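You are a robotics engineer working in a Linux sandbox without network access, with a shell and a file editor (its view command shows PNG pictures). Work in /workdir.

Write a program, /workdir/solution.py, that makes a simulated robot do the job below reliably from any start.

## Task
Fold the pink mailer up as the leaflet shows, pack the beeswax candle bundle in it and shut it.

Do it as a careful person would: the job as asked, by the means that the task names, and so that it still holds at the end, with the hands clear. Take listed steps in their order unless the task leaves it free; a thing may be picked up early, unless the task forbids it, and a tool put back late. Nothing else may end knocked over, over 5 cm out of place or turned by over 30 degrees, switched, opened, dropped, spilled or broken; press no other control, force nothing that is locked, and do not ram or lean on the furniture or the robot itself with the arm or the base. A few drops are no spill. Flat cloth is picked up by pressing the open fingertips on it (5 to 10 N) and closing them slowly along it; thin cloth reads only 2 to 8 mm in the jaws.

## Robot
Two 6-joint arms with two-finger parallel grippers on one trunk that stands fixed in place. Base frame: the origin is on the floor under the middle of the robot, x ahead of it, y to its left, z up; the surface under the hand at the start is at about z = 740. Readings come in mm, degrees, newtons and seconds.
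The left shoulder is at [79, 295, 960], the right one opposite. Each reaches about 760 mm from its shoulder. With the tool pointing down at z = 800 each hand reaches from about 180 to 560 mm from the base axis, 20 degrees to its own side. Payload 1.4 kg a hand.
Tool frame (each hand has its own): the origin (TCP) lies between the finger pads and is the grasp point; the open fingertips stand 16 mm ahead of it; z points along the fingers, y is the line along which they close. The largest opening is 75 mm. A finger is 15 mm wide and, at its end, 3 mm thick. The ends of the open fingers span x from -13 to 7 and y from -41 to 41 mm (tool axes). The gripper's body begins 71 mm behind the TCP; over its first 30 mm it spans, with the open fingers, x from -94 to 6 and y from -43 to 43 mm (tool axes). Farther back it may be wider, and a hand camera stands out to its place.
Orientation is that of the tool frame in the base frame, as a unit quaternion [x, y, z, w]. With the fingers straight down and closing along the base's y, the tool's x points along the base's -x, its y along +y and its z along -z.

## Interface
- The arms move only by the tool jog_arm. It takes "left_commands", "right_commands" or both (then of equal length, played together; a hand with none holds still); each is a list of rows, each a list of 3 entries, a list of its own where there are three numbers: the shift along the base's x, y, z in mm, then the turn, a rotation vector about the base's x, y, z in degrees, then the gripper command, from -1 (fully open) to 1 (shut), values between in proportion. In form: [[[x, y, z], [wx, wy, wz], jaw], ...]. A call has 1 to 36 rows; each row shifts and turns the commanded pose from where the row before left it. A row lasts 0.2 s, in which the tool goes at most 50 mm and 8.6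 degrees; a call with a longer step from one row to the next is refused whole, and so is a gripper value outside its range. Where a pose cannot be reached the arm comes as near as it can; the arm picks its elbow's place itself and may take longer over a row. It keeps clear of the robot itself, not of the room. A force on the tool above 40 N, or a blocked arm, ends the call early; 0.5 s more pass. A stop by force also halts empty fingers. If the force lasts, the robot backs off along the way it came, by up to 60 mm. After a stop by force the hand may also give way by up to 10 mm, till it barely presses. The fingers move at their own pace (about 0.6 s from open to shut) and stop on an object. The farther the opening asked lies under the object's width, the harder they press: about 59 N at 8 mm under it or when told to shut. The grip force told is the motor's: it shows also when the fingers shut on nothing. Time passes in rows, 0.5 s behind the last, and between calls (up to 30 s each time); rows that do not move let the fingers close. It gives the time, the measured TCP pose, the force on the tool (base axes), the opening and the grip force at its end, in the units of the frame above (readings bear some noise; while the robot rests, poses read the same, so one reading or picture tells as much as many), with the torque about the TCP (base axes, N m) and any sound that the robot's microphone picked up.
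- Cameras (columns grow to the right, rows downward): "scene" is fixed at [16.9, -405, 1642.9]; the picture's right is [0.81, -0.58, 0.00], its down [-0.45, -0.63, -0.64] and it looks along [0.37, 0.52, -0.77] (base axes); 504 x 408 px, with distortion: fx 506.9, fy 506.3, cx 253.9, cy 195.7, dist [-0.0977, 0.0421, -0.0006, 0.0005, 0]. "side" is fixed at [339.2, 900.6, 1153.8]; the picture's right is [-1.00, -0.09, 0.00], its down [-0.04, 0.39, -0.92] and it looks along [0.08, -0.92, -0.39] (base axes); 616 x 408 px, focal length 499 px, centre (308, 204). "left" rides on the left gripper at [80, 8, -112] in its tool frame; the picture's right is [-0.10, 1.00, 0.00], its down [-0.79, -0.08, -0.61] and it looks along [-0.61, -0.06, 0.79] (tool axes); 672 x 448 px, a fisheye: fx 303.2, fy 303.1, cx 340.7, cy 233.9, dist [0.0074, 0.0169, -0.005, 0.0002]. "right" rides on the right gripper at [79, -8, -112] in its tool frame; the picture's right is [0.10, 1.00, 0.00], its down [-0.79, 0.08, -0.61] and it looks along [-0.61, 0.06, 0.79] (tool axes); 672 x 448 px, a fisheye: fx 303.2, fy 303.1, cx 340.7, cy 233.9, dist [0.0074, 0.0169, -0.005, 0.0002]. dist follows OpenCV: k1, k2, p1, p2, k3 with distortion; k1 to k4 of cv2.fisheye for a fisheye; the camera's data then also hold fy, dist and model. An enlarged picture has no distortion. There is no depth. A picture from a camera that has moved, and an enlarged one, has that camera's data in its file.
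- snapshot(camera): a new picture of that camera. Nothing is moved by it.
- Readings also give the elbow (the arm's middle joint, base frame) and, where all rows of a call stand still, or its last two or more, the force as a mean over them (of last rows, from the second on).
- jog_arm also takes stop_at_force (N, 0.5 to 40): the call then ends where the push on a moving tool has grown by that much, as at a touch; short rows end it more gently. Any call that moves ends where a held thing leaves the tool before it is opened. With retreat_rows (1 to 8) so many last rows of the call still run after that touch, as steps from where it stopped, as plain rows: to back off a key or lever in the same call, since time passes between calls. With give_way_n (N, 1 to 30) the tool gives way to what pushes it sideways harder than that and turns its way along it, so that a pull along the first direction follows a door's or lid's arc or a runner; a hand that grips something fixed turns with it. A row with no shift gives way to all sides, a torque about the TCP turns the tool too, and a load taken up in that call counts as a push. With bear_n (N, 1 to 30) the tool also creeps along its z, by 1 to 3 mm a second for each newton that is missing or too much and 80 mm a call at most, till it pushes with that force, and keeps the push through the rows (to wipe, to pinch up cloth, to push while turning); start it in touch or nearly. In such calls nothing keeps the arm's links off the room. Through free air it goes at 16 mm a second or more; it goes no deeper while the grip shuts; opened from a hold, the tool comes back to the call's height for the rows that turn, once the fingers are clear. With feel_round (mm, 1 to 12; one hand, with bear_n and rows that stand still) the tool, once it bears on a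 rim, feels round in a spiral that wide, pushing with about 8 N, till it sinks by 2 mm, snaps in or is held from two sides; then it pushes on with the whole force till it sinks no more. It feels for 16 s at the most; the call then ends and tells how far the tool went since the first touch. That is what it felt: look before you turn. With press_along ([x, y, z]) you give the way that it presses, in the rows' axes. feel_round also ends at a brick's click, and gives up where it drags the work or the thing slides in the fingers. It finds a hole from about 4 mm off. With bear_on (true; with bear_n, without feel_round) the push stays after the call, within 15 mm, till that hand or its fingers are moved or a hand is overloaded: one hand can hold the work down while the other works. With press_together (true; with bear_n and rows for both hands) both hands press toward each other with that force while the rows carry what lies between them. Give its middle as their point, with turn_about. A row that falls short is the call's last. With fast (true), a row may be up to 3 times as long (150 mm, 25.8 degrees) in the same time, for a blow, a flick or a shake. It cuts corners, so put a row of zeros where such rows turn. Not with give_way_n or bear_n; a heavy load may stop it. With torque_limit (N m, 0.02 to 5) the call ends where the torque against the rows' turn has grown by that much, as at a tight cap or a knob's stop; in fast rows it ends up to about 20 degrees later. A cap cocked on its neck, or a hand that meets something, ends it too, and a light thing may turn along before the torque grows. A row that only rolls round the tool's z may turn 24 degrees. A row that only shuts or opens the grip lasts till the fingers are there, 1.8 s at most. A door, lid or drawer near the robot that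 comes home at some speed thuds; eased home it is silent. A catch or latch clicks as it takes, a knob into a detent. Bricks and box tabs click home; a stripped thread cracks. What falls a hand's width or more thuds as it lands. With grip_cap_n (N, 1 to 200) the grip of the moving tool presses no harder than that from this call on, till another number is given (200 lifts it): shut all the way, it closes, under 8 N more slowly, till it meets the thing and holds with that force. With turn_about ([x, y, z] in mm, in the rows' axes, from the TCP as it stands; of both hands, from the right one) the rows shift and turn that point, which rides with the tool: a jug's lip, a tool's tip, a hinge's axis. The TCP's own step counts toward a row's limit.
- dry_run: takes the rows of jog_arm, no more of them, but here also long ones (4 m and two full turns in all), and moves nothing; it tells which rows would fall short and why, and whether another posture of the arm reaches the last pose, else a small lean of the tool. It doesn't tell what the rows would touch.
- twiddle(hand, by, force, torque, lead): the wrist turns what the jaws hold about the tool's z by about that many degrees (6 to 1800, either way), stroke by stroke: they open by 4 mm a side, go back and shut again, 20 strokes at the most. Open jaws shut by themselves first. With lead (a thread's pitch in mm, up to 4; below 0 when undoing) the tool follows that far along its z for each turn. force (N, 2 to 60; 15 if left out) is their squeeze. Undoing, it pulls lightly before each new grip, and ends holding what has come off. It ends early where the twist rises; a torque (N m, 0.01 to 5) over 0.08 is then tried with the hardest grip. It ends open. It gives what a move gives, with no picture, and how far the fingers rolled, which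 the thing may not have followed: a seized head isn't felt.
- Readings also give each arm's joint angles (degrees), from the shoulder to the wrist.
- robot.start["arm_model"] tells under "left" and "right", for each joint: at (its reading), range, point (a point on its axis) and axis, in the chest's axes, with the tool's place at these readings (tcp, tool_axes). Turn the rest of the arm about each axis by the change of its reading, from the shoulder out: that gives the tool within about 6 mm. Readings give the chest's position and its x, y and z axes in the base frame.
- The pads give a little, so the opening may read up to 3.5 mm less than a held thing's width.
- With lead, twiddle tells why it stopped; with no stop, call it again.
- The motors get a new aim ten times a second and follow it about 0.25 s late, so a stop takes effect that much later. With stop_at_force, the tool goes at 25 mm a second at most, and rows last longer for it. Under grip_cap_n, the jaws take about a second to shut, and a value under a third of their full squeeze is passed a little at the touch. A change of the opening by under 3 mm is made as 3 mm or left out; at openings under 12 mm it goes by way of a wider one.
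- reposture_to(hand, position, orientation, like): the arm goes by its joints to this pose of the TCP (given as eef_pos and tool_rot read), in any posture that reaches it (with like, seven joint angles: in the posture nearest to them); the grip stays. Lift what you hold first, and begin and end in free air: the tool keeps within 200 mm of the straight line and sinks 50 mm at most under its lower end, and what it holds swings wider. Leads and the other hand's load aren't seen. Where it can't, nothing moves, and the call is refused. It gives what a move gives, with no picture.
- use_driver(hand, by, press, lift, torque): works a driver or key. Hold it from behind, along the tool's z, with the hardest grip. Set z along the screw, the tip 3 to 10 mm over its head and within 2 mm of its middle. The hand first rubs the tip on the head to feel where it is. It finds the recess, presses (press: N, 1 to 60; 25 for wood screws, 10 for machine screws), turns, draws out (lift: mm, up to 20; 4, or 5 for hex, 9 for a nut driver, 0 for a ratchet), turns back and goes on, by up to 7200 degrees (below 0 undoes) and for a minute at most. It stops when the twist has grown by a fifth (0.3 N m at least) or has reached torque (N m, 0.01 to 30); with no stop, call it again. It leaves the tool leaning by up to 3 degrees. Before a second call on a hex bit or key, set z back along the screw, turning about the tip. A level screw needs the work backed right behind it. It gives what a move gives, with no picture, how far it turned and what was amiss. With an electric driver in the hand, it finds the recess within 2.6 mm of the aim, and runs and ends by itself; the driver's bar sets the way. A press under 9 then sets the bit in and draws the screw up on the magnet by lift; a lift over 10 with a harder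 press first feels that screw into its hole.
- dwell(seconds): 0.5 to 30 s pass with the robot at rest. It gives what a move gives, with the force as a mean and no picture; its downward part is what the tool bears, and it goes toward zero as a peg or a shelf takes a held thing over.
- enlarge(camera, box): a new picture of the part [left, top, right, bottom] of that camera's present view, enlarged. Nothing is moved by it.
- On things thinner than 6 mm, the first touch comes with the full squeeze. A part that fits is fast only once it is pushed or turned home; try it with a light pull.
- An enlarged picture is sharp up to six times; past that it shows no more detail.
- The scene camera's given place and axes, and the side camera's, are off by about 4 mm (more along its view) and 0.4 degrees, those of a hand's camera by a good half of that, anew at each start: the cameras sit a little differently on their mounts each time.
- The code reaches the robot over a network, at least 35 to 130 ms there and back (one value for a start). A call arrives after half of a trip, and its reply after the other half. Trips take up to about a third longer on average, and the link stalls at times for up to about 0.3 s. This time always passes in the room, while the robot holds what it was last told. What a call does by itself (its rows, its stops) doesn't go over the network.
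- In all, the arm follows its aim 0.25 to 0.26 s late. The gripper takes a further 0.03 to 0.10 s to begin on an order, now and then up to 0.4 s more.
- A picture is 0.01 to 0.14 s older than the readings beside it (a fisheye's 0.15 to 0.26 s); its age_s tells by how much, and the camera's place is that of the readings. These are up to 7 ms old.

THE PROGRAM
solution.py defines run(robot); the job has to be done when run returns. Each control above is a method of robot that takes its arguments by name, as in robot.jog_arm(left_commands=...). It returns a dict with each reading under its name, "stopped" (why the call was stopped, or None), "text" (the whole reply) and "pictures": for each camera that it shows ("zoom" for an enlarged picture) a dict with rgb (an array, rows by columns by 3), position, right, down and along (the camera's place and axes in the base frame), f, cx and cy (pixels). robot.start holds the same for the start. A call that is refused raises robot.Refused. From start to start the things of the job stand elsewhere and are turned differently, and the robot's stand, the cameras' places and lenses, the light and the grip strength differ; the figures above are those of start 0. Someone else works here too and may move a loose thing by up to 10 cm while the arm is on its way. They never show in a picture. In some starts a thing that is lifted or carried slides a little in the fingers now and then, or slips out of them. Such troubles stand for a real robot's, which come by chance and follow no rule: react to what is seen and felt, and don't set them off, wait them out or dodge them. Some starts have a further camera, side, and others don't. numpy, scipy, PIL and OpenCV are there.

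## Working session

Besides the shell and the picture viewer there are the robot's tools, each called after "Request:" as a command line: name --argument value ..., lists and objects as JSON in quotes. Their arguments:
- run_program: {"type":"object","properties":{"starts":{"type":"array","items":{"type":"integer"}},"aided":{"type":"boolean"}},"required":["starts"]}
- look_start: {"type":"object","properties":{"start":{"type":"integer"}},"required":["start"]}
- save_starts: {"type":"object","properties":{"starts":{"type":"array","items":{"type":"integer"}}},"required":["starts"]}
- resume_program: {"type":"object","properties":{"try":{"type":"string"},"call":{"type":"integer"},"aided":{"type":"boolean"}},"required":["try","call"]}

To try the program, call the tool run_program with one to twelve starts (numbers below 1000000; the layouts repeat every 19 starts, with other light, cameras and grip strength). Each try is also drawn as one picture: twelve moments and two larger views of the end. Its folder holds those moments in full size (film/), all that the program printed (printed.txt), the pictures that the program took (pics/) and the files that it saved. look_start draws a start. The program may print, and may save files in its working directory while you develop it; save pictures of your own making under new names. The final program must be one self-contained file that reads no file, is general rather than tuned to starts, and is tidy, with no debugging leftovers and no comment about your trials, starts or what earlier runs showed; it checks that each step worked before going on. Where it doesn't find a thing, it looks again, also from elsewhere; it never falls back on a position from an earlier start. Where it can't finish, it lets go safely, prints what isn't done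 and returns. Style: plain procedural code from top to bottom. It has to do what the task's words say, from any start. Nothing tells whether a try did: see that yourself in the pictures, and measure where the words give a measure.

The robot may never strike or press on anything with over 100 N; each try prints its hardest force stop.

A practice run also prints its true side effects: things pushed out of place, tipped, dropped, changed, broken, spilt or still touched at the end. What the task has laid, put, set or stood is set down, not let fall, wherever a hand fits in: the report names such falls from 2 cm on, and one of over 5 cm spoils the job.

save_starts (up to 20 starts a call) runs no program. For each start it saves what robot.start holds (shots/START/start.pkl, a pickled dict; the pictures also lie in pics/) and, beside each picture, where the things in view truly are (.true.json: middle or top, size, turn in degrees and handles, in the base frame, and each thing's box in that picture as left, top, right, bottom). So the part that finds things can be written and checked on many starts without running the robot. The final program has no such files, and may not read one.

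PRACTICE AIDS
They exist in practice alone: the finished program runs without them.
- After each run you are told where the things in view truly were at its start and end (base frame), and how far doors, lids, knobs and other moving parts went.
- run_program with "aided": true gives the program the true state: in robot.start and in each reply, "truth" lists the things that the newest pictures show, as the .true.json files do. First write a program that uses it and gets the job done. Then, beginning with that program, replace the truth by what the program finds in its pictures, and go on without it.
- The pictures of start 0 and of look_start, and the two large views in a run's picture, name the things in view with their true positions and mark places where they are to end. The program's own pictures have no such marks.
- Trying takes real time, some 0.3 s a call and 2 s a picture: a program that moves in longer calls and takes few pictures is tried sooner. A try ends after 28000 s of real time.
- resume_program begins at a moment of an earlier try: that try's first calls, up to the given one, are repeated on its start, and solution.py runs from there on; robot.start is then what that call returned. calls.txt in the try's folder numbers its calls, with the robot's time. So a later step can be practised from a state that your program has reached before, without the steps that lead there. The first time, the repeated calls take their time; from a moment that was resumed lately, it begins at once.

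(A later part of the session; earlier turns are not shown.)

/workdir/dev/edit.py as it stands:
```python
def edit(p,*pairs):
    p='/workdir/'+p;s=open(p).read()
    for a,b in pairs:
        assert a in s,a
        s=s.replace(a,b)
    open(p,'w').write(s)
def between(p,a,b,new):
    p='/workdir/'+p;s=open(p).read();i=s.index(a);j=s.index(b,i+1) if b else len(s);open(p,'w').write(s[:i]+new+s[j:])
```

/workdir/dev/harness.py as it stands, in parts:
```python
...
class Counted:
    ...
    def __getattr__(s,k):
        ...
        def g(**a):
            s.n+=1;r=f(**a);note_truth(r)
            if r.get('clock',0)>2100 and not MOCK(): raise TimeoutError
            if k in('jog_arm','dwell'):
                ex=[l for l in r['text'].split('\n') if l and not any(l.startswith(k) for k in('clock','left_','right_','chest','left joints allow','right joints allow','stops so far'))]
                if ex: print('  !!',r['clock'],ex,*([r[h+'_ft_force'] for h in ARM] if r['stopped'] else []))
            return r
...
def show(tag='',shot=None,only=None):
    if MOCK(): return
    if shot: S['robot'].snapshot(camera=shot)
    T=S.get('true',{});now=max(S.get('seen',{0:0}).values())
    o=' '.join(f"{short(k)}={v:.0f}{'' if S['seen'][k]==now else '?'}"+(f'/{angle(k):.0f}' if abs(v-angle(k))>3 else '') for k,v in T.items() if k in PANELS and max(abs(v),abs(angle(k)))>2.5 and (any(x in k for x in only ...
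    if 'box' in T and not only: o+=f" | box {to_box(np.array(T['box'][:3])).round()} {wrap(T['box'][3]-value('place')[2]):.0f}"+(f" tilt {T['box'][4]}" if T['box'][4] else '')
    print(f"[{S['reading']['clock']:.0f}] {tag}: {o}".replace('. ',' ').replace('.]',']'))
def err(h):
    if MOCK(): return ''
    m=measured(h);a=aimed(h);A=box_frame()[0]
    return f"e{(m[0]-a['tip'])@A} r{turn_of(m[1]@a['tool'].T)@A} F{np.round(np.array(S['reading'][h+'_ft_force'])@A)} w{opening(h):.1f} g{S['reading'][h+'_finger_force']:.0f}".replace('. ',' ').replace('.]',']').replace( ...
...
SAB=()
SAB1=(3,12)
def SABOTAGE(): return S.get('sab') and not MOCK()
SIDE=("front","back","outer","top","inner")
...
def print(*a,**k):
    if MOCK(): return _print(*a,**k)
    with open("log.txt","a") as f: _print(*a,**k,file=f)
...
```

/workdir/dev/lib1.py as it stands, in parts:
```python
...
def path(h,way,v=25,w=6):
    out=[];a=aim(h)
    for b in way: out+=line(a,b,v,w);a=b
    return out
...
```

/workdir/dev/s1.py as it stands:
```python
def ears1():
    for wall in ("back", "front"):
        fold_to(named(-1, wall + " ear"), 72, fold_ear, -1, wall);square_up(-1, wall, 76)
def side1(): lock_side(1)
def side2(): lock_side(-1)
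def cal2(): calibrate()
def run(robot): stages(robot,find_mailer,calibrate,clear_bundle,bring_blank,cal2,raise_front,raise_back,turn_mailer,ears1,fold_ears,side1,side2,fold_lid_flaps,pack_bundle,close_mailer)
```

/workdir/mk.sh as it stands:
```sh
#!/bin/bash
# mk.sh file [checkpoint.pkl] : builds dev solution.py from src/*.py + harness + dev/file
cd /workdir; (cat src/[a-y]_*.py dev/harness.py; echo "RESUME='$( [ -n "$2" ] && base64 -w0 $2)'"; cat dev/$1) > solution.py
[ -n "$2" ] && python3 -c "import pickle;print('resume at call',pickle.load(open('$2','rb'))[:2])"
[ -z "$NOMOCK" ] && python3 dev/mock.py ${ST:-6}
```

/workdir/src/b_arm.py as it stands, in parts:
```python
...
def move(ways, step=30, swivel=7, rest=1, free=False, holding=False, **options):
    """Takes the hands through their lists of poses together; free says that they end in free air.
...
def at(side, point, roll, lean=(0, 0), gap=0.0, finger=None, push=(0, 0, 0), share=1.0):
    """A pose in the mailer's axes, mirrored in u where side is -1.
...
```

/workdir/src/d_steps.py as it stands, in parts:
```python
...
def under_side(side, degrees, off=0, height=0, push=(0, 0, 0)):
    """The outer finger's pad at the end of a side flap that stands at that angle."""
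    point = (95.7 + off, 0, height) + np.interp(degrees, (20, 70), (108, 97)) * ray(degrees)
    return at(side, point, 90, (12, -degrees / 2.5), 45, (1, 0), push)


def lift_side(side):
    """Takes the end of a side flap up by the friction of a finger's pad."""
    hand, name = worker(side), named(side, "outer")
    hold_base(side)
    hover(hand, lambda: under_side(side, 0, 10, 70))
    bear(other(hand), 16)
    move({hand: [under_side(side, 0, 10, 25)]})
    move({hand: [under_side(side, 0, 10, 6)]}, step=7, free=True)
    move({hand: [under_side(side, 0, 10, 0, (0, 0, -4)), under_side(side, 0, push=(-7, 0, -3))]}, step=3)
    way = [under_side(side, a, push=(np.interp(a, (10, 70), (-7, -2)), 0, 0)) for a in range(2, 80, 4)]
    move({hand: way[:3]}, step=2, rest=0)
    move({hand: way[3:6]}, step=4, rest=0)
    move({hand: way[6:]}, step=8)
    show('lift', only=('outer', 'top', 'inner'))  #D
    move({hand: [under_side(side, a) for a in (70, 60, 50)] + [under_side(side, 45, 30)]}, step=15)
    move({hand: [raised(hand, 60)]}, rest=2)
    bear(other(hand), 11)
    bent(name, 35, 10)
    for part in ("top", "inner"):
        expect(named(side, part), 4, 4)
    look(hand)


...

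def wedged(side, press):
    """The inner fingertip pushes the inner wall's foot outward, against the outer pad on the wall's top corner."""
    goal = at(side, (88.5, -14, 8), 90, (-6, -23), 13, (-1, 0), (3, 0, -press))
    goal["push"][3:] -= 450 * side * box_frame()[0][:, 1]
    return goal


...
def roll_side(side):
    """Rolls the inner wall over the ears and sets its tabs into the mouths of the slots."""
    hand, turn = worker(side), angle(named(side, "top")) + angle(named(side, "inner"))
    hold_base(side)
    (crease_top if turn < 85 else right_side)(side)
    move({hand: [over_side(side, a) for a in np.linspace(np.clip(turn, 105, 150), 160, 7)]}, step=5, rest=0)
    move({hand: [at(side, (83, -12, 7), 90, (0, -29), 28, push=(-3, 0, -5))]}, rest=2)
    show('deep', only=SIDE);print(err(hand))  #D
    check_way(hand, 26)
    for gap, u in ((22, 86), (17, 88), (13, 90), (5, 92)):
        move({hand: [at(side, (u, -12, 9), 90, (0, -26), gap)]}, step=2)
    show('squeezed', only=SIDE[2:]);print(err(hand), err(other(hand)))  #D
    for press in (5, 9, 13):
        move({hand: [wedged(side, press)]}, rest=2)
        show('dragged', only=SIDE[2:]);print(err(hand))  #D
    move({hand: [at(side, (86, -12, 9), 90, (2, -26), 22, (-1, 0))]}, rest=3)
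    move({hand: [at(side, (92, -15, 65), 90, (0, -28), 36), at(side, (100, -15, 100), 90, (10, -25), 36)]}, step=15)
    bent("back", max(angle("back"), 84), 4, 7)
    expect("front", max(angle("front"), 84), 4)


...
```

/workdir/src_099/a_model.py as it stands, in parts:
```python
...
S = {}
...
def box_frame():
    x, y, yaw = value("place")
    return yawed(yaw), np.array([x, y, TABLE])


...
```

```bash
cd /workdir; python3 - <<'P'
import sys;sys.path.insert(0,'dev')
from edit import *
edit('src/d_steps.py',
('''def wedged(side, press):
    """The inner fingertip pushes the inner wall's foot outward, against the outer pad on the wall's top corner."""
    goal = at(side, (88.5, -14, 8), 90, (-6, -23), 13, (-1, 0), (3, 0, -press))
    goal["push"][3:] -= 450 * side * box_frame()[0][:, 1]
    return goal
''','''def wedged(side, twist, press, height=8):
    """The inner fingertip pushes the inner wall's foot outward, against the outer pad on the wall's top corner."""
    goal = at(side, (88.5, -14, height), 90, (-6, -23), 13, (-1, 0), (3, 0, -press))
    goal["push"][3:] -= twist * side * box_frame()[0][:, 1]
    return goal
'''),
('''        move({hand: [wedged(side, press)]}, rest=2)
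        show('dragged', only=SIDE[2:]);print(err(hand))  #D
''','''        move({hand: [wedged(side, 450, press)]}, rest=2)
        show('dragged', only=SIDE[2:]);print(err(hand))  #D
    if S["clicks"] < 2:
        move({hand: [at(side, (87, -14, 8), 90, (-3, -23), 18, (-1, 0))]}, rest=3)
        move({hand: [at(side, (87, -14, 13), 90, (-3, -23), 18, (-1, 0))]})
        show('again', only=SIDE[2:]);print(err(hand))  #D
        for press, height in ((0, 13), (7, 8), (14, 8)):
            move({hand: [wedged(side, 800, press, height)]}, rest=3)
            show('wedged', only=SIDE[2:]);print(err(hand))  #D
'''),
('''    return at(side, point, 90, (12, -degrees / 2.5), 45, (1, 0), push)
''','''    return at(side, point, 90, (np.interp(degrees, (4, 20, 45), (12, 24, 12)), -degrees / 2.5), 45, (1, 0), push)
'''),
('''push=(np.interp(a, (10, 70), (-7, -2)), 0, 0))''','''push=(np.interp(a, (2, 14, 24, 70), (-7, -9, -9, -2)), 0, 0))'''),
('''    move({hand: way[:3]}, step=2, rest=0)
    move({hand: way[3:6]}, step=4, rest=0)
''','''    move({hand: way[:3]}, step=2, rest=0)
    show('lift3', only=('outer', 'top', 'inner'));print(err(hand))  #D
    move({hand: way[3:6]}, step=4, rest=0)
    show('lift6', only=('outer', 'top', 'inner'));print(err(hand))  #D
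'''))
P
sed -i 's/^SAB1=(3,12)/SAB1=()/; s/>2100 and not MOCK/>2000 and not MOCK/' dev/harness.py
cat mockall.sh; ./mk.sh s1.py 2>&1 | tail -8; cat dev/sides.py
```

```text
#!/bin/bash
# mockall.sh 'grep-pattern' starts...
p=$1; shift
for i in "$@"; do echo $i; done | xargs -P2 -I{} sh -c "python3 dev/mock.py {} 2>&1 | grep -v '^mock ok' | grep -E '$p' | cut -c1-330 | sed 's/^/{} /'"
raise_back: l joint 7 J4[ 10 -91 100]; hands 43 [321 170 923][335 128 742]
ears1: l left front ear 0 tip[-120 -76  13]@[-141 -64  21]; l leaf2 18 [-124  65  14]; l left back ear 0 tip[-124  65  14]@[-129  59  26]
fold_ears: r front 0 tip[ 86 -70 38]@[ 92 -68 50]; r right wing 0 tip[111 82 93]@[116 74 105]
side1: r beam 26 [ 95 -14  9]; r right front ear 0 tip[ 83 -12 11]@[97 -6 27]; r right back ear 5 tip[ 86 -12  9]@[97 1 41]; r right wing 0 tip[ 96 -10 50]@[125 41 137]; hands 33 [368 33 742][362 -95 749]
side2: l lid 4 tip[-95 -14 14]@[-58 47 108]; l tuck 5 tip[-33 -8  3]@[-62 45 206]; l left front ear 0 tip[-83 -12 11]@[-97 -6 27]; l left back ear 4 tip[-86 -12  9]@[-97 -0 34]; l left wing 3 tip[-96 -10 50]@[-125  48 140]; r tuck 5 tip[33 -8 4]@[ 57 44 203]; l beam 26 [-95 -14  9]; hands 32 [364 83 747][368 -33 742]
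fold_lid_flaps: l front 4 tip[-22 -12  2]@[-79 -59 54]; l lid 1 tip[-58 42 100]@[-86 50 114]; l left wing 0 tip[-113  58 100]@[-120  53 111]; r lid 0 tip[ 55 110 140]@[ 83 51 156]; r tuck 0 tip[ 55 46 181]@[ 58 49 196]; r right wing 0 tip[113 49 100]@[117 40 112]; hands 35 [364 22 742][469 -55 895]
pack_bundle: l front 4 tip[-22 -12  2]@[-79 -59 55]; r front 4 tip[ 0 7 11]@[ 24 -50 54]
close_mailer: l back 0 tip[-74 62 26]@[-81 56 38]; l left back ear 1 tip[-74 62 26]@[-90 55 50]; l left outer 0 tip[-74 62 26]@[-96 56 42]; l left top 3 tip[-74 62 26]@[-92 55 52]; l left inner 3 tip[-74 62 26]@[-89 55 48]; r front 6 tip[-44 -25 64]@[-37 -56 59]
import glob,re,sys
for d in sorted(sum([glob.glob(p) for p in sys.argv[1:]],[])):
    try: t=open(d+'/log.txt').read()
    except: continue
    for a,b,s in(('== fold_ears','== side1','r'),('== side1','== side2','l')):
        if a not in t: continue
        x=t[t.index(a):t.index(b) if b in t else None];o=[]
        for l in x.split('\n'):
            m=re.match(r'\[\d+\] (lift|over|up|top|deep|squeezed|dragged|seated|6|15|trouble): (.*)',l)
            if m:
                g=lambda k:(re.search(r'\b'+k+r'=(-?\d+)',m[2]) or [0,'-'])[1]
                if m[1]=='lift': o.append('L'+g(s+'o'))
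                elif m[1] in('up','top'): o.append(f"| {m[1]} {g(s+'o')}/{g(s+'t')}/{g(s+'i')} f{g('fr')} b{g('ba')}")
                elif m[1] in('deep','seated','15','trouble'): o.append(f"{m[1][:2]} {g(s+'o')}/{g(s+'t')}/{g(s+'i')}")
                elif m[1]=='dragged' :
                    if o and o[-1].startswith('dr'): o.pop()
                    o.append(f"dr {g(s+'t')}/{g(s+'i')}")
            if 'click' in l and '!!' in l: o.append('C'*l.count('click'))
            if 'passed its' in l and '!!' in l: o.append('STOP')
        print(d[5:].replace('_start','_'),s,' '.join(o))
```

```bash
cd /workdir; python3 - <<'P'
import sys;sys.path.insert(0,'dev')
from edit import *
edit('dev/sides.py',("(lift|over|","(lift3|lift6|again|wedged|lift|over|"),
("                elif m[1]=='dragged' :","""                elif m[1] in('lift3','lift6'): o.append(f"({g(s+'o')},{g(s+'t')},{g(s+'i')})") if m[1]=='lift6' else 0
                elif m[1] in('again','wedged'): o.append(f"{m[1][0]}{g(s+'t')}/{g(s+'i')}")
                elif m[1]=='dragged' :"""))
P
./mockall.sh 'Error|Trouble|Traceback' 1 9 13 14; NOMOCK=1 ./mk.sh s1.py
```

```text
(no output)
```

Request:
run_program --starts '[51,26,34,37,18,1,104,113,36,105,57,64]' --aided true

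```text
start 51: the program ran to its end; ended at 1091 s after 650 calls; force stops 0; side effects: none; picture: runs/100_start51/film.png
truly, at the start (base frame, mm): pink mailer middle [398.0, 123.0, 741.0], turned -82.0 degrees; beeswax candle bundle middle [503.0, -161.0, 757.0], turned 23.0 degrees; pink mailer inside top [402.0, 124.0, 743.0], turned -82.0 degrees; pink mailer left outer wall middle [381.0, 244.0, 741.0], turned to -0.0 degrees (shut 90.0, open 0.0); pink mailer left wall top middle [377.0, 272.0, 741.0], turned to 0.0 degrees (shut 90.0, open 0.0); pink mailer left front ear middle [304.0, 227.0, 741.0], turned to -0.0 degrees (shut 90.0, open 0.0); pink mailer left inner wall middle [373.0, 300.0, 741.0], turned to 0.0 degrees (shut 90.0, open 0.0); pink mailer left back ear middle [459.0, 249.0, 741.0], turned to 0.0 degrees (shut 90.0, open 0.0); pink mailer front wall middle [320.0, 112.0, 741.0], turned to 0.0 degrees (shut 90.0, open 0.0); pink mailer back wall middle [477.0, 135.0, 741.0], turned to -0.0 degrees (shut 90.0, open 0.0); pink mailer left lid wing middle [541.0, 248.0, 741.0], turned to 0.0 degrees (shut 90.0, open 0.0); pink mailer lid middle [554.0, 146.0, 741.0], turned to -0.0 degrees (shut 90.0, open 0.0); pink mailer right outer wall middle [415.0, 3.0, 741.0], turned to -0.0 degrees (shut 90.0, open 0.0); pink mailer right front ear middle [337.0, -2.0, 741.0], turned to -0.0 degrees (shut 90.0, open 0.0); pink mailer right back ear middle [492.0, 20.0, 741.0], turned to 0.0 degrees (shut 90.0, open 0.0); pink mailer right wall top middle [419.0, -25.0, 741.0], turned to 0.0 degrees (shut 90.0, open 0.0)
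truly, at the end (base frame, mm): pink mailer middle [389.0, 7.0, 741.0], turned -87.0 degrees; beeswax candle bundle middle [401.0, 8.0, 760.0], turned 91.0 degrees; pink mailer inside top [393.0, 7.0, 743.0], turned -87.0 degrees; pink mailer right wall top middle [394.0, -86.0, 793.0], turned to 85.3 degrees (shut 90.0, open 0.0); pink mailer right front ear middle [363.0, -87.0, 766.0], turned to 89.5 degrees (shut 90.0, open 0.0); pink mailer right outer wall middle [394.0, -89.0, 767.0], turned to 89.5 degrees (shut 90.0, open 0.0); pink mailer right inner wall middle [394.0, -82.0, 768.0], turned to 93.9 degrees (shut 90.0, open 0.0); pink mailer right lid wing middle [394.0, -78.0, 772.0], turned to 88.8 degrees (shut 90.0, open 0.0); pink mailer right back ear middle [424.0, -84.0, 765.0], turned to 89.5 degrees (shut 90.0, open 0.0); pink mailer left wall top middle [385.0, 99.0, 793.0], turned to 84.8 degrees (shut 90.0, open 0.0); pink mailer left front ear middle [354.0, 98.0, 766.0], turned to 89.5 degrees (shut 90.0, open 0.0); pink mailer left outer wall middle [385.0, 102.0, 767.0], turned to 89.5 degrees (shut 90.0, open 0.0); pink mailer left inner wall middle [385.0, 95.0, 768.0], turned to 94.4 degrees (shut 90.0, open 0.0); pink mailer left lid wing middle [385.0, 91.0, 772.0], turned to 88.8 degrees (shut 90.0, open 0.0); pink mailer left back ear middle [415.0, 101.0, 765.0], turned to 89.5 degrees (shut 90.0, open 0.0); pink mailer front wall middle [335.0, 4.0, 767.0], turned to 89.4 degrees (shut 90.0, open 0.0)
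truly, parts that move: pink mailer left outer wall turns from 90 (shut) to 0 (open) degrees: -0 at the start, -1.7 to 90.5 on the way, 89.5 at the end; pink mailer left wall top turns from 90 (shut) to 0 (open) degrees: 0 at the start, 0 to 106.1 on the way, 84.8 at the end; pink mailer left front ear turns from 90 (shut) to 0 (open) degrees: -0 at the start, -26.7 to 146.4 on the way, 89.5 at the end; pink mailer left inner wall turns from 90 (shut) to 0 (open) degrees: 0 at the start, 0 to 111 on the way, 94.4 at the end; pink mailer left back ear turns from 90 (shut) to 0 (open) degrees: 0 at the start, -7.8 to 141.1 on the way, 89.5 at the end; pink mailer front wall turns from 90 (shut) to 0 (open) degrees: 0 at the start, 0 to 147.5 on the way, 89.4 at the end; pink mailer back wall turns from 90 (shut) to 0 (open) degrees: -0 at the start, -0.1 to 139.9 on the way, 91 at the end; pink mailer left lid wing turns from 90 (shut) to 0 (open) degrees: 0 at the start, -1.9 to 149.3 on the way, 88.8 at the end

start 26: the program ran to its end; ended at 2000 s after 1066 calls; force stops 1, the hardest at 40 N; side effects: mailer is still touched; mailer left inner is still touched; picture: runs/100_start26/film.png
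truly, at the start (base frame, mm): pink mailer middle [303.0, -69.0, 741.0], turned -13.0 degrees; beeswax candle bundle middle [368.0, -263.0, 757.0], turned -169.0 degrees; pink mailer inside top [304.0, -65.0, 743.0], turned -13.0 degrees; pink mailer back wall middle [321.0, 8.0, 741.0], turned to -0.0 degrees (shut 90.0, open 0.0); pink mailer left back ear middle [208.0, 33.0, 741.0], turned to 0.0 degrees (shut 90.0, open 0.0); pink mailer lid middle [338.0, 84.0, 741.0], turned to -0.0 degrees (shut 90.0, open 0.0); pink mailer left outer wall middle [184.0, -42.0, 741.0], turned to -0.0 degrees (shut 90.0, open 0.0); pink mailer left lid wing middle [238.0, 109.0, 741.0], turned to 0.0 degrees (shut 90.0, open 0.0); pink mailer left wall top middle [156.0, -35.0, 741.0], turned to -0.0 degrees (shut 90.0, open 0.0); pink mailer right front ear middle [398.0, -171.0, 741.0], turned to -0.0 degrees (shut 90.0, open 0.0); pink mailer front wall middle [285.0, -146.0, 741.0], turned to 0.0 degrees (shut 90.0, open 0.0); pink mailer left inner wall middle [129.0, -29.0, 741.0], turned to -0.0 degrees (shut 90.0, open 0.0); pink mailer right back ear middle [433.0, -19.0, 741.0], turned to 0.0 degrees (shut 90.0, open 0.0); pink mailer left front ear middle [172.0, -119.0, 741.0], turned to -0.0 degrees (shut 90.0, open 0.0); pink mailer tuck flap middle [355.0, 157.0, 741.0], turned to -0.0 degrees (shut 90.0, open 0.0); pink mailer right lid wing middle [439.0, 62.0, 741.0], turned to 0.0 degrees (shut 90.0, open 0.0)
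truly, at the end (base frame, mm): pink mailer middle [370.0, 16.0, 741.0], turned -90.0 degrees; beeswax candle bundle middle [384.0, -351.0, 757.0], turned 179.0 degrees; pink mailer inside top [374.0, 15.0, 743.0], turned -90.0 degrees; pink mailer left front ear middle [339.0, 108.0, 766.0], turned to 89.5 degrees (shut 90.0, open 0.0); pink mailer left inner wall middle [371.0, 101.0, 772.0], turned to 119.0 degrees (shut 90.0, open 0.0); pink mailer left outer wall middle [371.0, 111.0, 767.0], turned to 89.9 degrees (shut 90.0, open 0.0); pink mailer left wall top middle [371.0, 109.0, 795.0], turned to 50.3 degrees (shut 90.0, open 0.0); pink mailer right inner wall middle [370.0, -73.0, 768.0], turned to 94.3 degrees (shut 90.0, open 0.0); pink mailer left back ear middle [401.0, 108.0, 766.0], turned to 89.5 degrees (shut 90.0, open 0.0); pink mailer right outer wall middle [370.0, -81.0, 767.0], turned to 89.4 degrees (shut 90.0, open 0.0); pink mailer right front ear middle [339.0, -77.0, 766.0], turned to 89.4 degrees (shut 90.0, open 0.0); pink mailer right wall top middle [370.0, -77.0, 793.0], turned to 84.9 degrees (shut 90.0, open 0.0); pink mailer right back ear middle [400.0, -77.0, 766.0], turned to 89.5 degrees (shut 90.0, open 0.0); pink mailer front wall middle [315.0, 16.0, 767.0], turned to 88.0 degrees (shut 90.0, open 0.0); pink mailer back wall middle [424.0, 15.0, 767.0], turned to 90.3 degrees (shut 90.0, open 0.0); pink mailer left lid wing middle [421.0, 118.0, 846.0], turned to -0.7 degrees (shut 90.0, open 0.0)
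truly, parts that move: pink mailer back wall turns from 90 (shut) to 0 (open) degrees: -0 at the start, -0.1 to 139.6 on the way, 90.3 at the end; pink mailer left back ear turns from 90 (shut) to 0 (open) degrees: 0 at the start, -7.3 to 144.5 on the way, 89.5 at the end; pink mailer lid turns from 90 (shut) to 0 (open) degrees: -0 at the start, -0.1 to 17.1 on the way, 3.4 at the end; pink mailer left outer wall turns from 90 (shut) to 0 (open) degrees: -0 at the start, -0 to 90.7 on the way, 89.9 at the end; pink mailer left lid wing turns from 90 (shut) to 0 (open) degrees: 0 at the start, -1.1 to 5.6 on the way, -0.7 at the end; pink mailer left wall top turns from 90 (shut) to 0 (open) degrees: -0 at the start, -0.1 to 62.9 on the way, 50.3 at the end; pink mailer right front ear turns from 90 (shut) to 0 (open) degrees: -0 at the start, -26.9 to 147.4 on the way, 89.4 at the end; pink mailer front wall turns from 90 (shut) to 0 (open) degrees: 0 at the start, 0 to 147.6 on the way, 88 at the end
side2 TROUBLE

start 34: the program ran to its end; ended at 2001 s after 1027 calls; force stops 0; side effects: mailer is still touched; mailer left side is still touched; picture: runs/100_start34/film.png
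truly, at the start (base frame, mm): pink mailer middle [269.0, 149.0, 741.0], turned -49.0 degrees; beeswax candle bundle middle [242.0, -292.0, 757.0], turned 159.0 degrees; pink mailer inside top [272.0, 152.0, 743.0], turned -49.0 degrees; pink mailer lid middle [388.0, 254.0, 741.0], turned to -0.0 degrees (shut 90.0, open 0.0); pink mailer back wall middle [329.0, 202.0, 741.0], turned to -0.0 degrees (shut 90.0, open 0.0); pink mailer right front ear middle [287.0, 11.0, 741.0], turned to -0.0 degrees (shut 90.0, open 0.0); pink mailer tuck flap middle [443.0, 302.0, 741.0], turned to -0.0 degrees (shut 90.0, open 0.0); pink mailer right lid wing middle [456.0, 177.0, 741.0], turned to 0.0 degrees (shut 90.0, open 0.0); pink mailer left lid wing middle [320.0, 332.0, 741.0], turned to 0.0 degrees (shut 90.0, open 0.0); pink mailer right back ear middle [405.0, 114.0, 741.0], turned to 0.0 degrees (shut 90.0, open 0.0); pink mailer left back ear middle [251.0, 288.0, 741.0], turned to 0.0 degrees (shut 90.0, open 0.0); pink mailer right wall top middle [369.0, 37.0, 741.0], turned to 0.0 degrees (shut 90.0, open 0.0); pink mailer right inner wall middle [387.0, 15.0, 741.0], turned to 0.0 degrees (shut 90.0, open 0.0); pink mailer right outer wall middle [350.0, 58.0, 741.0], turned to -0.0 degrees (shut 90.0, open 0.0); pink mailer front wall middle [210.0, 97.0, 741.0], turned to 0.0 degrees (shut 90.0, open 0.0); pink mailer left outer wall middle [189.0, 241.0, 741.0], turned to -0.0 degrees (shut 90.0, open 0.0)
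truly, at the end (base frame, mm): pink mailer middle [376.0, 8.0, 741.0], turned -91.0 degrees; beeswax candle bundle middle [397.0, -349.0, 757.0], turned 180.0 degrees; pink mailer inside top [380.0, 8.0, 743.0], turned -91.0 degrees; pink mailer left inner wall middle [377.0, 86.0, 792.0], turned to 78.1 degrees (shut 90.0, open 0.0); pink mailer left wall top middle [378.0, 112.0, 795.0], turned to 35.8 degrees (shut 90.0, open 0.0); pink mailer left front ear middle [346.0, 101.0, 766.0], turned to 88.4 degrees (shut 90.0, open 0.0); pink mailer right inner wall middle [374.0, -81.0, 768.0], turned to 97.7 degrees (shut 90.0, open 0.0); pink mailer left outer wall middle [378.0, 108.0, 767.0], turned to 79.4 degrees (shut 90.0, open 0.0); pink mailer right outer wall middle [374.0, -88.0, 767.0], turned to 89.5 degrees (shut 90.0, open 0.0); pink mailer right front ear middle [343.0, -84.0, 766.0], turned to 89.4 degrees (shut 90.0, open 0.0); pink mailer right wall top middle [374.0, -85.0, 793.0], turned to 81.4 degrees (shut 90.0, open 0.0); pink mailer right back ear middle [405.0, -85.0, 766.0], turned to 89.5 degrees (shut 90.0, open 0.0); pink mailer front wall middle [321.0, 9.0, 767.0], turned to 88.1 degrees (shut 90.0, open 0.0); pink mailer left back ear middle [408.0, 100.0, 766.0], turned to 88.7 degrees (shut 90.0, open 0.0); pink mailer back wall middle [430.0, 7.0, 767.0], turned to 89.8 degrees (shut 90.0, open 0.0); pink mailer left lid wing middle [429.0, 110.0, 846.0], turned to -1.4 degrees (shut 90.0, open 0.0)
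truly, parts that move: pink mailer lid turns from 90 (shut) to 0 (open) degrees: -0 at the start, -0.1 to 17.7 on the way, 3.9 at the end; pink mailer back wall turns from 90 (shut) to 0 (open) degrees: -0 at the start, -0.1 to 139.5 on the way, 89.8 at the end; pink mailer right front ear turns from 90 (shut) to 0 (open) degrees: -0 at the start, -26.6 to 148.3 on the way, 89.4 at the end; pink mailer tuck flap turns from 90 (shut) to 0 (open) degrees: -0 at the start, -42.1 to 85 on the way, -4.5 at the end; pink mailer right lid wing turns from 90 (shut) to 0 (open) degrees: 0 at the start, -1.8 to 3.7 on the way, 0.4 at the end; pink mailer left lid wing turns from 90 (shut) to 0 (open) degrees: 0 at the start, -2.1 to 8.5 on the way, -1.4 at the end; pink mailer right back ear turns from 90 (shut) to 0 (open) degrees: 0 at the start, -7.1 to 144 on the way, 89.5 at the end; pink mailer left back ear turns from 90 (shut) to 0 (open) degrees: 0 at the start, -7.1 to 144.9 on the way, 88.7 at the end
side2 TROUBLE

start 37: the program ran to its end; ended at 1091 s after 635 calls; force stops 1, the hardest at 40 N; side effects: none; picture: runs/100_start37/film.png
truly, at the start (base frame, mm): pink mailer middle [388.0, 251.0, 741.0], turned -62.0 degrees; beeswax candle bundle middle [467.0, -132.0, 757.0], turned -50.0 degrees; pink mailer inside top [391.0, 253.0, 743.0], turned -62.0 degrees; pink mailer front wall middle [318.0, 214.0, 741.0], turned to 0.0 degrees (shut 90.0, open 0.0); pink mailer left front ear middle [264.0, 317.0, 741.0], turned to -0.0 degrees (shut 90.0, open 0.0); pink mailer left outer wall middle [331.0, 359.0, 741.0], turned to -0.0 degrees (shut 90.0, open 0.0); pink mailer left wall top middle [318.0, 384.0, 741.0],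 turned to 0.0 degrees (shut 90.0, open 0.0); pink mailer left inner wall middle [304.0, 409.0, 741.0], turned to 0.0 degrees (shut 90.0, open 0.0); pink mailer left back ear middle [403.0, 390.0, 741.0], turned to 0.0 degrees (shut 90.0, open 0.0); pink mailer back wall middle [458.0, 288.0, 741.0], turned to -0.0 degrees (shut 90.0, open 0.0); pink mailer right front ear middle [373.0, 112.0, 741.0], turned to -0.0 degrees (shut 90.0, open 0.0); pink mailer right outer wall middle [444.0, 144.0, 741.0], turned to -0.0 degrees (shut 90.0, open 0.0); pink mailer right wall top middle [458.0, 118.0, 741.0], turned to 0.0 degrees (shut 90.0, open 0.0); pink mailer right back ear middle [511.0, 185.0, 741.0], turned to 0.0 degrees (shut 90.0, open 0.0); pink mailer left lid wing middle [480.0, 416.0, 741.0], turned to 0.0 degrees (shut 90.0, open 0.0); pink mailer lid middle [527.0, 325.0, 741.0], turned to -0.0 degrees (shut 90.0, open 0.0)
truly, at the end (base frame, mm): pink mailer middle [386.0, 4.0, 741.0], turned -88.0 degrees; beeswax candle bundle middle [399.0, 9.0, 760.0], turned 90.0 degrees; pink mailer inside top [390.0, 4.0, 743.0], turned -88.0 degrees; pink mailer right wall top middle [389.0, -89.0, 793.0], turned to 83.5 degrees (shut 90.0, open 0.0); pink mailer right front ear middle [358.0, -90.0, 766.0], turned to 89.5 degrees (shut 90.0, open 0.0); pink mailer right outer wall middle [389.0, -92.0, 767.0], turned to 89.5 degrees (shut 90.0, open 0.0); pink mailer right inner wall middle [389.0, -85.0, 768.0], turned to 95.7 degrees (shut 90.0, open 0.0); pink mailer right lid wing middle [389.0, -81.0, 772.0], turned to 88.8 degrees (shut 90.0, open 0.0); pink mailer right back ear middle [419.0, -88.0, 765.0], turned to 89.5 degrees (shut 90.0, open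 0.0); pink mailer left wall top middle [383.0, 97.0, 793.0], turned to 83.4 degrees (shut 90.0, open 0.0); pink mailer left front ear middle [352.0, 95.0, 766.0], turned to 89.5 degrees (shut 90.0, open 0.0); pink mailer left outer wall middle [382.0, 100.0, 767.0], turned to 89.5 degrees (shut 90.0, open 0.0); pink mailer left inner wall middle [383.0, 93.0, 768.0], turned to 95.8 degrees (shut 90.0, open 0.0); pink mailer left lid wing middle [383.0, 89.0, 772.0], turned to 88.8 degrees (shut 90.0, open 0.0); pink mailer left back ear middle [412.0, 98.0, 765.0], turned to 89.5 degrees (shut 90.0, open 0.0); pink mailer lid middle [386.0, 4.0, 790.0], turned to 91.2 degrees (shut 90.0, open 0.0)
truly, parts that move: pink mailer front wall turns from 90 (shut) to 0 (open) degrees: 0 at the start, 0 to 147.8 on the way, 89.2 at the end; pink mailer left front ear turns from 90 (shut) to 0 (open) degrees: -0 at the start, -27.4 to 145.2 on the way, 89.5 at the end; pink mailer left outer wall turns from 90 (shut) to 0 (open) degrees: -0 at the start, -0.1 to 90.5 on the way, 89.5 at the end; pink mailer left wall top turns from 90 (shut) to 0 (open) degrees: 0 at the start, -0.1 to 85.5 on the way, 83.4 at the end; pink mailer left inner wall turns from 90 (shut) to 0 (open) degrees: 0 at the start, -0.1 to 112.7 on the way, 95.8 at the end; pink mailer left back ear turns from 90 (shut) to 0 (open) degrees: 0 at the start, -7.4 to 143.3 on the way, 89.5 at the end; pink mailer back wall turns from 90 (shut) to 0 (open) degrees: -0 at the start, -0.1 to 139.7 on the way, 91.3 at the end; pink mailer right front ear turns from 90 (shut) to 0 (open) degrees: -0 at the start, -27.4 to 144.3 on the way, 89.5 at the end

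start 18: the program ran to its end; ended at 1113 s after 645 calls; force stops 0; side effects: none; picture: runs/100_start18/film.png
truly, at the start (base frame, mm): pink mailer middle [388.0, 251.0, 741.0], turned -62.0 degrees; beeswax candle bundle middle [467.0, -132.0, 757.0], turned -50.0 degrees; pink mailer inside top [391.0, 253.0, 743.0], turned -62.0 degrees; pink mailer left outer wall middle [331.0, 359.0, 741.0], turned to -0.0 degrees (shut 90.0, open 0.0); pink mailer front wall middle [317.0, 214.0, 741.0], turned to 0.0 degrees (shut 90.0, open 0.0); pink mailer back wall middle [458.0, 288.0, 741.0], turned to -0.0 degrees (shut 90.0, open 0.0); pink mailer left wall top middle [317.0, 384.0, 741.0], turned to 0.0 degrees (shut 90.0, open 0.0); pink mailer left front ear middle [264.0, 317.0, 741.0], turned to -0.0 degrees (shut 90.0, open 0.0); pink mailer left back ear middle [403.0, 390.0, 741.0], turned to 0.0 degrees (shut 90.0, open 0.0); pink mailer left inner wall middle [304.0, 409.0, 741.0], turned to 0.0 degrees (shut 90.0, open 0.0); pink mailer lid middle [527.0, 325.0, 741.0], turned to -0.0 degrees (shut 90.0, open 0.0); pink mailer left lid wing middle [480.0, 416.0, 741.0], turned to 0.0 degrees (shut 90.0, open 0.0); pink mailer right outer wall middle [444.0, 144.0, 741.0], turned to -0.0 degrees (shut 90.0, open 0.0); pink mailer right front ear middle [372.0, 112.0, 741.0], turned to -0.0 degrees (shut 90.0, open 0.0); pink mailer right back ear middle [511.0, 185.0, 741.0], turned to 0.0 degrees (shut 90.0, open 0.0); pink mailer right wall top middle [458.0, 118.0, 741.0], turned to 0.0 degrees (shut 90.0, open 0.0)
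truly, at the end (base frame, mm): pink mailer middle [389.0, 0.0, 741.0], turned -86.0 degrees; beeswax candle bundle middle [398.0, -1.0, 760.0], turned 92.0 degrees; pink mailer inside top [393.0, 0.0, 743.0], turned -86.0 degrees; pink mailer right wall top middle [396.0, -93.0, 793.0], turned to 84.5 degrees (shut 90.0, open 0.0); pink mailer right front ear middle [366.0, -95.0, 766.0], turned to 89.5 degrees (shut 90.0, open 0.0); pink mailer right outer wall middle [397.0, -96.0, 767.0], turned to 89.5 degrees (shut 90.0, open 0.0); pink mailer right inner wall middle [396.0, -89.0, 768.0], turned to 94.7 degrees (shut 90.0, open 0.0); pink mailer right lid wing middle [396.0, -85.0, 772.0], turned to 88.9 degrees (shut 90.0, open 0.0); pink mailer right back ear middle [426.0, -90.0, 765.0], turned to 89.5 degrees (shut 90.0, open 0.0); pink mailer left wall top middle [382.0, 92.0, 793.0], turned to 85.8 degrees (shut 90.0, open 0.0); pink mailer left front ear middle [351.0, 90.0, 766.0], turned to 89.5 degrees (shut 90.0, open 0.0); pink mailer left outer wall middle [382.0, 96.0, 767.0], turned to 89.4 degrees (shut 90.0, open 0.0); pink mailer left inner wall middle [382.0, 89.0, 768.0], turned to 93.3 degrees (shut 90.0, open 0.0); pink mailer left lid wing middle [383.0, 85.0, 772.0], turned to 88.8 degrees (shut 90.0, open 0.0); pink mailer left back ear middle [412.0, 95.0, 765.0], turned to 89.5 degrees (shut 90.0, open 0.0); pink mailer front wall middle [335.0, -4.0, 767.0], turned to 89.4 degrees (shut 90.0, open 0.0)
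truly, parts that move: pink mailer left outer wall turns from 90 (shut) to 0 (open) degrees: -0 at the start, -0.1 to 90.5 on the way, 89.4 at the end; pink mailer front wall turns from 90 (shut) to 0 (open) degrees: 0 at the start, 0 to 148.2 on the way, 89.4 at the end; pink mailer back wall turns from 90 (shut) to 0 (open) degrees: -0 at the start, -0.1 to 140.2 on the way, 91 at the end; pink mailer left wall top turns from 90 (shut) to 0 (open) degrees: 0 at the start, -0.1 to 107.9 on the way, 85.8 at the end; pink mailer left front ear turns from 90 (shut) to 0 (open) degrees: -0 at the start, -27.8 to 153.4 on the way, 89.5 at the end; pink mailer left back ear turns from 90 (shut) to 0 (open) degrees: 0 at the start, -8.5 to 144.9 on the way, 89.5 at the end; pink mailer left inner wall turns from 90 (shut) to 0 (open) degrees: 0 at the start, 0 to 111.6 on the way, 93.3 at the end; pink mailer lid turns from 90 (shut) to 0 (open) degrees: -0 at the start, -38.8 to 91.5 on the way, 91.5 at the end

start 1: the program ran to its end; ended at 1191 s after 701 calls; force stops 0; side effects: none; picture: runs/100_start1/film.png
truly, at the start (base frame, mm): pink mailer middle [233.0, 217.0, 741.0], turned -117.0 degrees; beeswax candle bundle middle [247.0, -105.0, 757.0], turned -52.0 degrees; pink mailer inside top [236.0, 215.0, 743.0], turned -117.0 degrees; pink mailer left wall top middle [302.0, 351.0, 741.0], turned to 0.0 degrees (shut 90.0, open 0.0); pink mailer right back ear middle [249.0, 78.0, 741.0], turned to 0.0 degrees (shut 90.0, open 0.0); pink mailer left outer wall middle [288.0, 325.0, 741.0], turned to -0.0 degrees (shut 90.0, open 0.0); pink mailer left inner wall middle [315.0, 376.0, 741.0], turned to 0.0 degrees (shut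 90.0, open 0.0); pink mailer left front ear middle [216.0, 356.0, 741.0], turned to -0.0 degrees (shut 90.0, open 0.0); pink mailer right lid wing middle [327.0, 53.0, 741.0], turned to 0.0 degrees (shut 90.0, open 0.0); pink mailer right outer wall middle [177.0, 109.0, 741.0], turned to -0.0 degrees (shut 90.0, open 0.0); pink mailer right wall top middle [164.0, 83.0, 741.0], turned to 0.0 degrees (shut 90.0, open 0.0); pink mailer left back ear middle [355.0, 284.0, 741.0], turned to 0.0 degrees (shut 90.0, open 0.0); pink mailer right inner wall middle [151.0, 58.0, 741.0], turned to 0.0 degrees (shut 90.0, open 0.0); pink mailer back wall middle [304.0, 181.0, 741.0], turned to -0.0 degrees (shut 90.0, open 0.0); pink mailer lid middle [373.0, 145.0, 741.0], turned to -0.0 degrees (shut 90.0, open 0.0); pink mailer front wall middle [162.0, 253.0, 741.0], turned to 0.0 degrees (shut 90.0, open 0.0)
truly, at the end (base frame, mm): pink mailer middle [381.0, -1.0, 741.0], turned -86.0 degrees; beeswax candle bundle middle [391.0, -1.0, 760.0], turned 90.0 degrees; pink mailer right wall top middle [387.0, -94.0, 793.0], turned to 84.1 degrees (shut 90.0, open 0.0); pink mailer right front ear middle [356.0, -96.0, 766.0], turned to 89.5 degrees (shut 90.0, open 0.0); pink mailer right outer wall middle [387.0, -97.0, 767.0], turned to 89.5 degrees (shut 90.0, open 0.0); pink mailer right inner wall middle [387.0, -90.0, 768.0], turned to 95.1 degrees (shut 90.0, open 0.0); pink mailer right lid wing middle [386.0, -86.0, 772.0], turned to 88.8 degrees (shut 90.0, open 0.0); pink mailer right back ear middle [417.0, -92.0, 765.0], turned to 89.5 degrees (shut 90.0, open 0.0); pink mailer left wall top middle [375.0, 91.0, 793.0], turned to 84.8 degrees (shut 90.0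, open 0.0); pink mailer left outer wall middle [374.0, 95.0, 767.0], turned to 89.5 degrees (shut 90.0, open 0.0); pink mailer left front ear middle [344.0, 89.0, 766.0], turned to 89.5 degrees (shut 90.0, open 0.0); pink mailer left inner wall middle [375.0, 88.0, 768.0], turned to 94.4 degrees (shut 90.0, open 0.0); pink mailer left lid wing middle [375.0, 84.0, 772.0], turned to 88.8 degrees (shut 90.0, open 0.0); pink mailer left back ear middle [405.0, 93.0, 765.0], turned to 89.5 degrees (shut 90.0, open 0.0); pink mailer front wall middle [326.0, -5.0, 767.0], turned to 89.2 degrees (shut 90.0, open 0.0); pink mailer tuck flap middle [329.0, -5.0, 766.0], turned to 88.2 degrees (shut 90.0, open 0.0)
truly, parts that move: pink mailer left wall top turns from 90 (shut) to 0 (open) degrees: 0 at the start, 0 to 104.6 on the way, 84.8 at the end; pink mailer right back ear turns from 90 (shut) to 0 (open) degrees: 0 at the start, -7.5 to 142.8 on the way, 89.5 at the end; pink mailer left outer wall turns from 90 (shut) to 0 (open) degrees: -0 at the start, -0 to 90.5 on the way, 89.5 at the end; pink mailer left inner wall turns from 90 (shut) to 0 (open) degrees: 0 at the start, 0 to 111.9 on the way, 94.4 at the end; pink mailer left front ear turns from 90 (shut) to 0 (open) degrees: -0 at the start, -25.2 to 149.7 on the way, 89.5 at the end; pink mailer right lid wing turns from 90 (shut) to 0 (open) degrees: 0 at the start, 0 to 149.1 on the way, 88.8 at the end; pink mailer right outer wall turns from 90 (shut) to 0 (open) degrees: -0 at the start, -0 to 90.6 on the way, 89.5 at the end; pink mailer right wall top turns from 90 (shut) to 0 (open) degrees: 0 at the start, -0.1 to 93.9 on the way, 84.1 at the end

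start 104: the program ran to its end; ended at 1186 s after 699 calls; force stops 3, the hardest at 40 N; side effects: none; picture: runs/100_start104/film.png
truly, at the start (base frame, mm): pink mailer middle [312.0, 97.0, 741.0], turned -147.0 degrees; beeswax candle bundle middle [338.0, -238.0, 757.0], turned -25.0 degrees; pink mailer inside top [314.0, 93.0, 743.0], turned -147.0 degrees; pink mailer right lid wing middle [313.0, -92.0, 741.0], turned to 0.0 degrees (shut 90.0, open 0.0); pink mailer right back ear middle [258.0, -32.0, 741.0], turned to 0.0 degrees (shut 90.0, open 0.0); pink mailer lid middle [398.0, -35.0, 741.0], turned to -0.0 degrees (shut 90.0, open 0.0); pink mailer tuck flap middle [438.0, -98.0, 741.0], turned to -0.0 degrees (shut 90.0, open 0.0); pink mailer back wall middle [356.0, 30.0, 741.0], turned to -0.0 degrees (shut 90.0, open 0.0); pink mailer front wall middle [269.0, 163.0, 741.0], turned to 0.0 degrees (shut 90.0, open 0.0); pink mailer right outer wall middle [210.0, 30.0, 741.0], turned to -0.0 degrees (shut 90.0, open 0.0); pink mailer right wall top middle [186.0, 15.0, 741.0], turned to 0.0 degrees (shut 90.0, open 0.0); pink mailer right inner wall middle [162.0, -1.0, 741.0], turned to 0.0 degrees (shut 90.0, open 0.0); pink mailer left front ear middle [367.0, 225.0, 741.0], turned to -0.0 degrees (shut 90.0, open 0.0); pink mailer left outer wall middle [414.0, 163.0, 741.0], turned to -0.0 degrees (shut 90.0, open 0.0); pink mailer left lid wing middle [485.0, 20.0, 741.0], turned to 0.0 degrees (shut 90.0, open 0.0); pink mailer right front ear middle [173.0, 99.0, 741.0], turned to -0.0 degrees (shut 90.0, open 0.0)
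truly, at the end (base frame, mm): pink mailer middle [383.0, 4.0, 741.0], turned -85.0 degrees; beeswax candle bundle middle [396.0, 7.0, 760.0], turned 90.0 degrees; pink mailer inside top [387.0, 4.0, 743.0], turned -85.0 degrees; pink mailer right wall top middle [390.0, -89.0, 793.0], turned to 84.4 degrees (shut 90.0, open 0.0); pink mailer right front ear middle [359.0, -91.0, 766.0], turned to 89.5 degrees (shut 90.0, open 0.0); pink mailer right outer wall middle [390.0, -92.0, 767.0], turned to 89.5 degrees (shut 90.0, open 0.0); pink mailer right inner wall middle [390.0, -85.0, 768.0], turned to 94.7 degrees (shut 90.0, open 0.0); pink mailer right lid wing middle [390.0, -80.0, 772.0], turned to 90.0 degrees (shut 90.0, open 0.0); pink mailer right back ear middle [420.0, -86.0, 765.0], turned to 89.5 degrees (shut 90.0, open 0.0); pink mailer left wall top middle [375.0, 96.0, 793.0], turned to 84.7 degrees (shut 90.0, open 0.0); pink mailer left outer wall middle [375.0, 100.0, 767.0], turned to 89.5 degrees (shut 90.0, open 0.0); pink mailer left front ear middle [345.0, 94.0, 766.0], turned to 89.5 degrees (shut 90.0, open 0.0); pink mailer left inner wall middle [376.0, 92.0, 768.0], turned to 94.5 degrees (shut 90.0, open 0.0); pink mailer left lid wing middle [376.0, 88.0, 772.0], turned to 88.8 degrees (shut 90.0, open 0.0); pink mailer left back ear middle [406.0, 99.0, 765.0], turned to 89.5 degrees (shut 90.0, open 0.0); pink mailer front wall middle [329.0, -1.0, 767.0], turned to 89.4 degrees (shut 90.0, open 0.0)
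truly, parts that move: pink mailer right lid wing turns from 90 (shut) to 0 (open) degrees: 0 at the start, -2.1 to 153.2 on the way, 90 at the end; pink mailer right back ear turns from 90 (shut) to 0 (open) degrees: 0 at the start, -10.6 to 142.2 on the way, 89.5 at the end; pink mailer lid turns from 90 (shut) to 0 (open) degrees: -0 at the start, -40 to 91.5 on the way, 91.5 at the end; pink mailer tuck flap turns from 90 (shut) to 0 (open) degrees: -0 at the start, -45.5 to 114.4 on the way, 88 at the end; pink mailer back wall turns from 90 (shut) to 0 (open) degrees: -0 at the start, -0.1 to 140.2 on the way, 91 at the end; pink mailer front wall turns from 90 (shut) to 0 (open) degrees: 0 at the start, 0 to 147.3 on the way, 89.4 at the end; pink mailer right outer wall turns from 90 (shut) to 0 (open) degrees: -0 at the start, -4.7 to 90.5 on the way, 89.5 at the end; pink mailer right wall top turns from 90 (shut) to 0 (open) degrees: 0 at the start, -0.1 to 101.9 on the way, 84.4 at the end

start 113: the program ran to its end; ended at 2000 s after 1063 calls; force stops 2, the hardest at 40 N; side effects: mailer is still touched; picture: runs/100_start113/film.png
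truly, at the start (base frame, mm): pink mailer middle [388.0, 251.0, 741.0], turned -62.0 degrees; beeswax candle bundle middle [467.0, -132.0, 757.0], turned -50.0 degrees; pink mailer inside top [391.0, 253.0, 743.0], turned -62.0 degrees; pink mailer left front ear middle [264.0, 317.0, 741.0], turned to -0.0 degrees (shut 90.0, open 0.0); pink mailer left outer wall middle [331.0, 359.0, 741.0], turned to -0.0 degrees (shut 90.0, open 0.0); pink mailer left wall top middle [317.0, 384.0, 741.0], turned to 0.0 degrees (shut 90.0, open 0.0); pink mailer front wall middle [317.0, 214.0, 741.0], turned to 0.0 degrees (shut 90.0, open 0.0); pink mailer left inner wall middle [304.0, 409.0, 741.0], turned to 0.0 degrees (shut 90.0, open 0.0); pink mailer left back ear middle [403.0, 390.0, 741.0], turned to 0.0 degrees (shut 90.0, open 0.0); pink mailer back wall middle [458.0, 288.0, 741.0], turned to -0.0 degrees (shut 90.0, open 0.0); pink mailer right front ear middle [372.0, 112.0, 741.0], turned to -0.0 degrees (shut 90.0, open 0.0); pink mailer right outer wall middle [444.0, 144.0, 741.0], turned to -0.0 degrees (shut 90.0, open 0.0); pink mailer left lid wing middle [480.0, 416.0, 741.0], turned to 0.0 degrees (shut 90.0, open 0.0); pink mailer lid middle [527.0, 325.0, 741.0], turned to -0.0 degrees (shut 90.0, open 0.0); pink mailer right wall top middle [458.0, 118.0, 741.0], turned to 0.0 degrees (shut 90.0, open 0.0); pink mailer right back ear middle [511.0, 185.0, 741.0], turned to 0.0 degrees (shut 90.0, open 0.0)
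truly, at the end (base frame, mm): pink mailer middle [390.0, 23.0, 741.0], turned -88.0 degrees; beeswax candle bundle middle [403.0, -348.0, 757.0], turned 0.0 degrees; pink mailer inside top [394.0, 23.0, 743.0], turned -88.0 degrees; pink mailer right inner wall middle [393.0, -66.0, 768.0], turned to 95.0 degrees (shut 90.0, open 0.0); pink mailer left inner wall middle [385.0, 175.0, 774.0], turned to 73.6 degrees (shut 90.0, open 0.0); pink mailer left wall top middle [386.0, 173.0, 748.0], turned to 10.8 degrees (shut 90.0, open 0.0); pink mailer right outer wall middle [393.0, -73.0, 767.0], turned to 89.5 degrees (shut 90.0, open 0.0); pink mailer right front ear middle [363.0, -71.0, 765.0], turned to 89.5 degrees (shut 90.0, open 0.0); pink mailer right wall top middle [393.0, -70.0, 793.0], turned to 84.1 degrees (shut 90.0, open 0.0); pink mailer right back ear middle [424.0, -69.0, 766.0], turned to 89.5 degrees (shut 90.0, open 0.0); pink mailer front wall middle [337.0, 21.0, 767.0], turned to 90.6 degrees (shut 90.0, open 0.0); pink mailer back wall middle [445.0, 25.0, 767.0], turned to 89.1 degrees (shut 90.0, open 0.0); pink mailer left outer wall middle [386.0, 144.0, 744.0], turned to 6.3 degrees (shut 90.0, open 0.0); pink mailer left front ear middle [355.0, 122.0, 765.0], turned to 69.0 degrees (shut 90.0, open 0.0); pink mailer left back ear middle [418.0, 119.0, 766.0], turned to 81.9 degrees (shut 90.0, open 0.0); pink mailer lid middle [442.0, 24.0, 845.0], turned to 4.8 degrees (shut 90.0, open 0.0)
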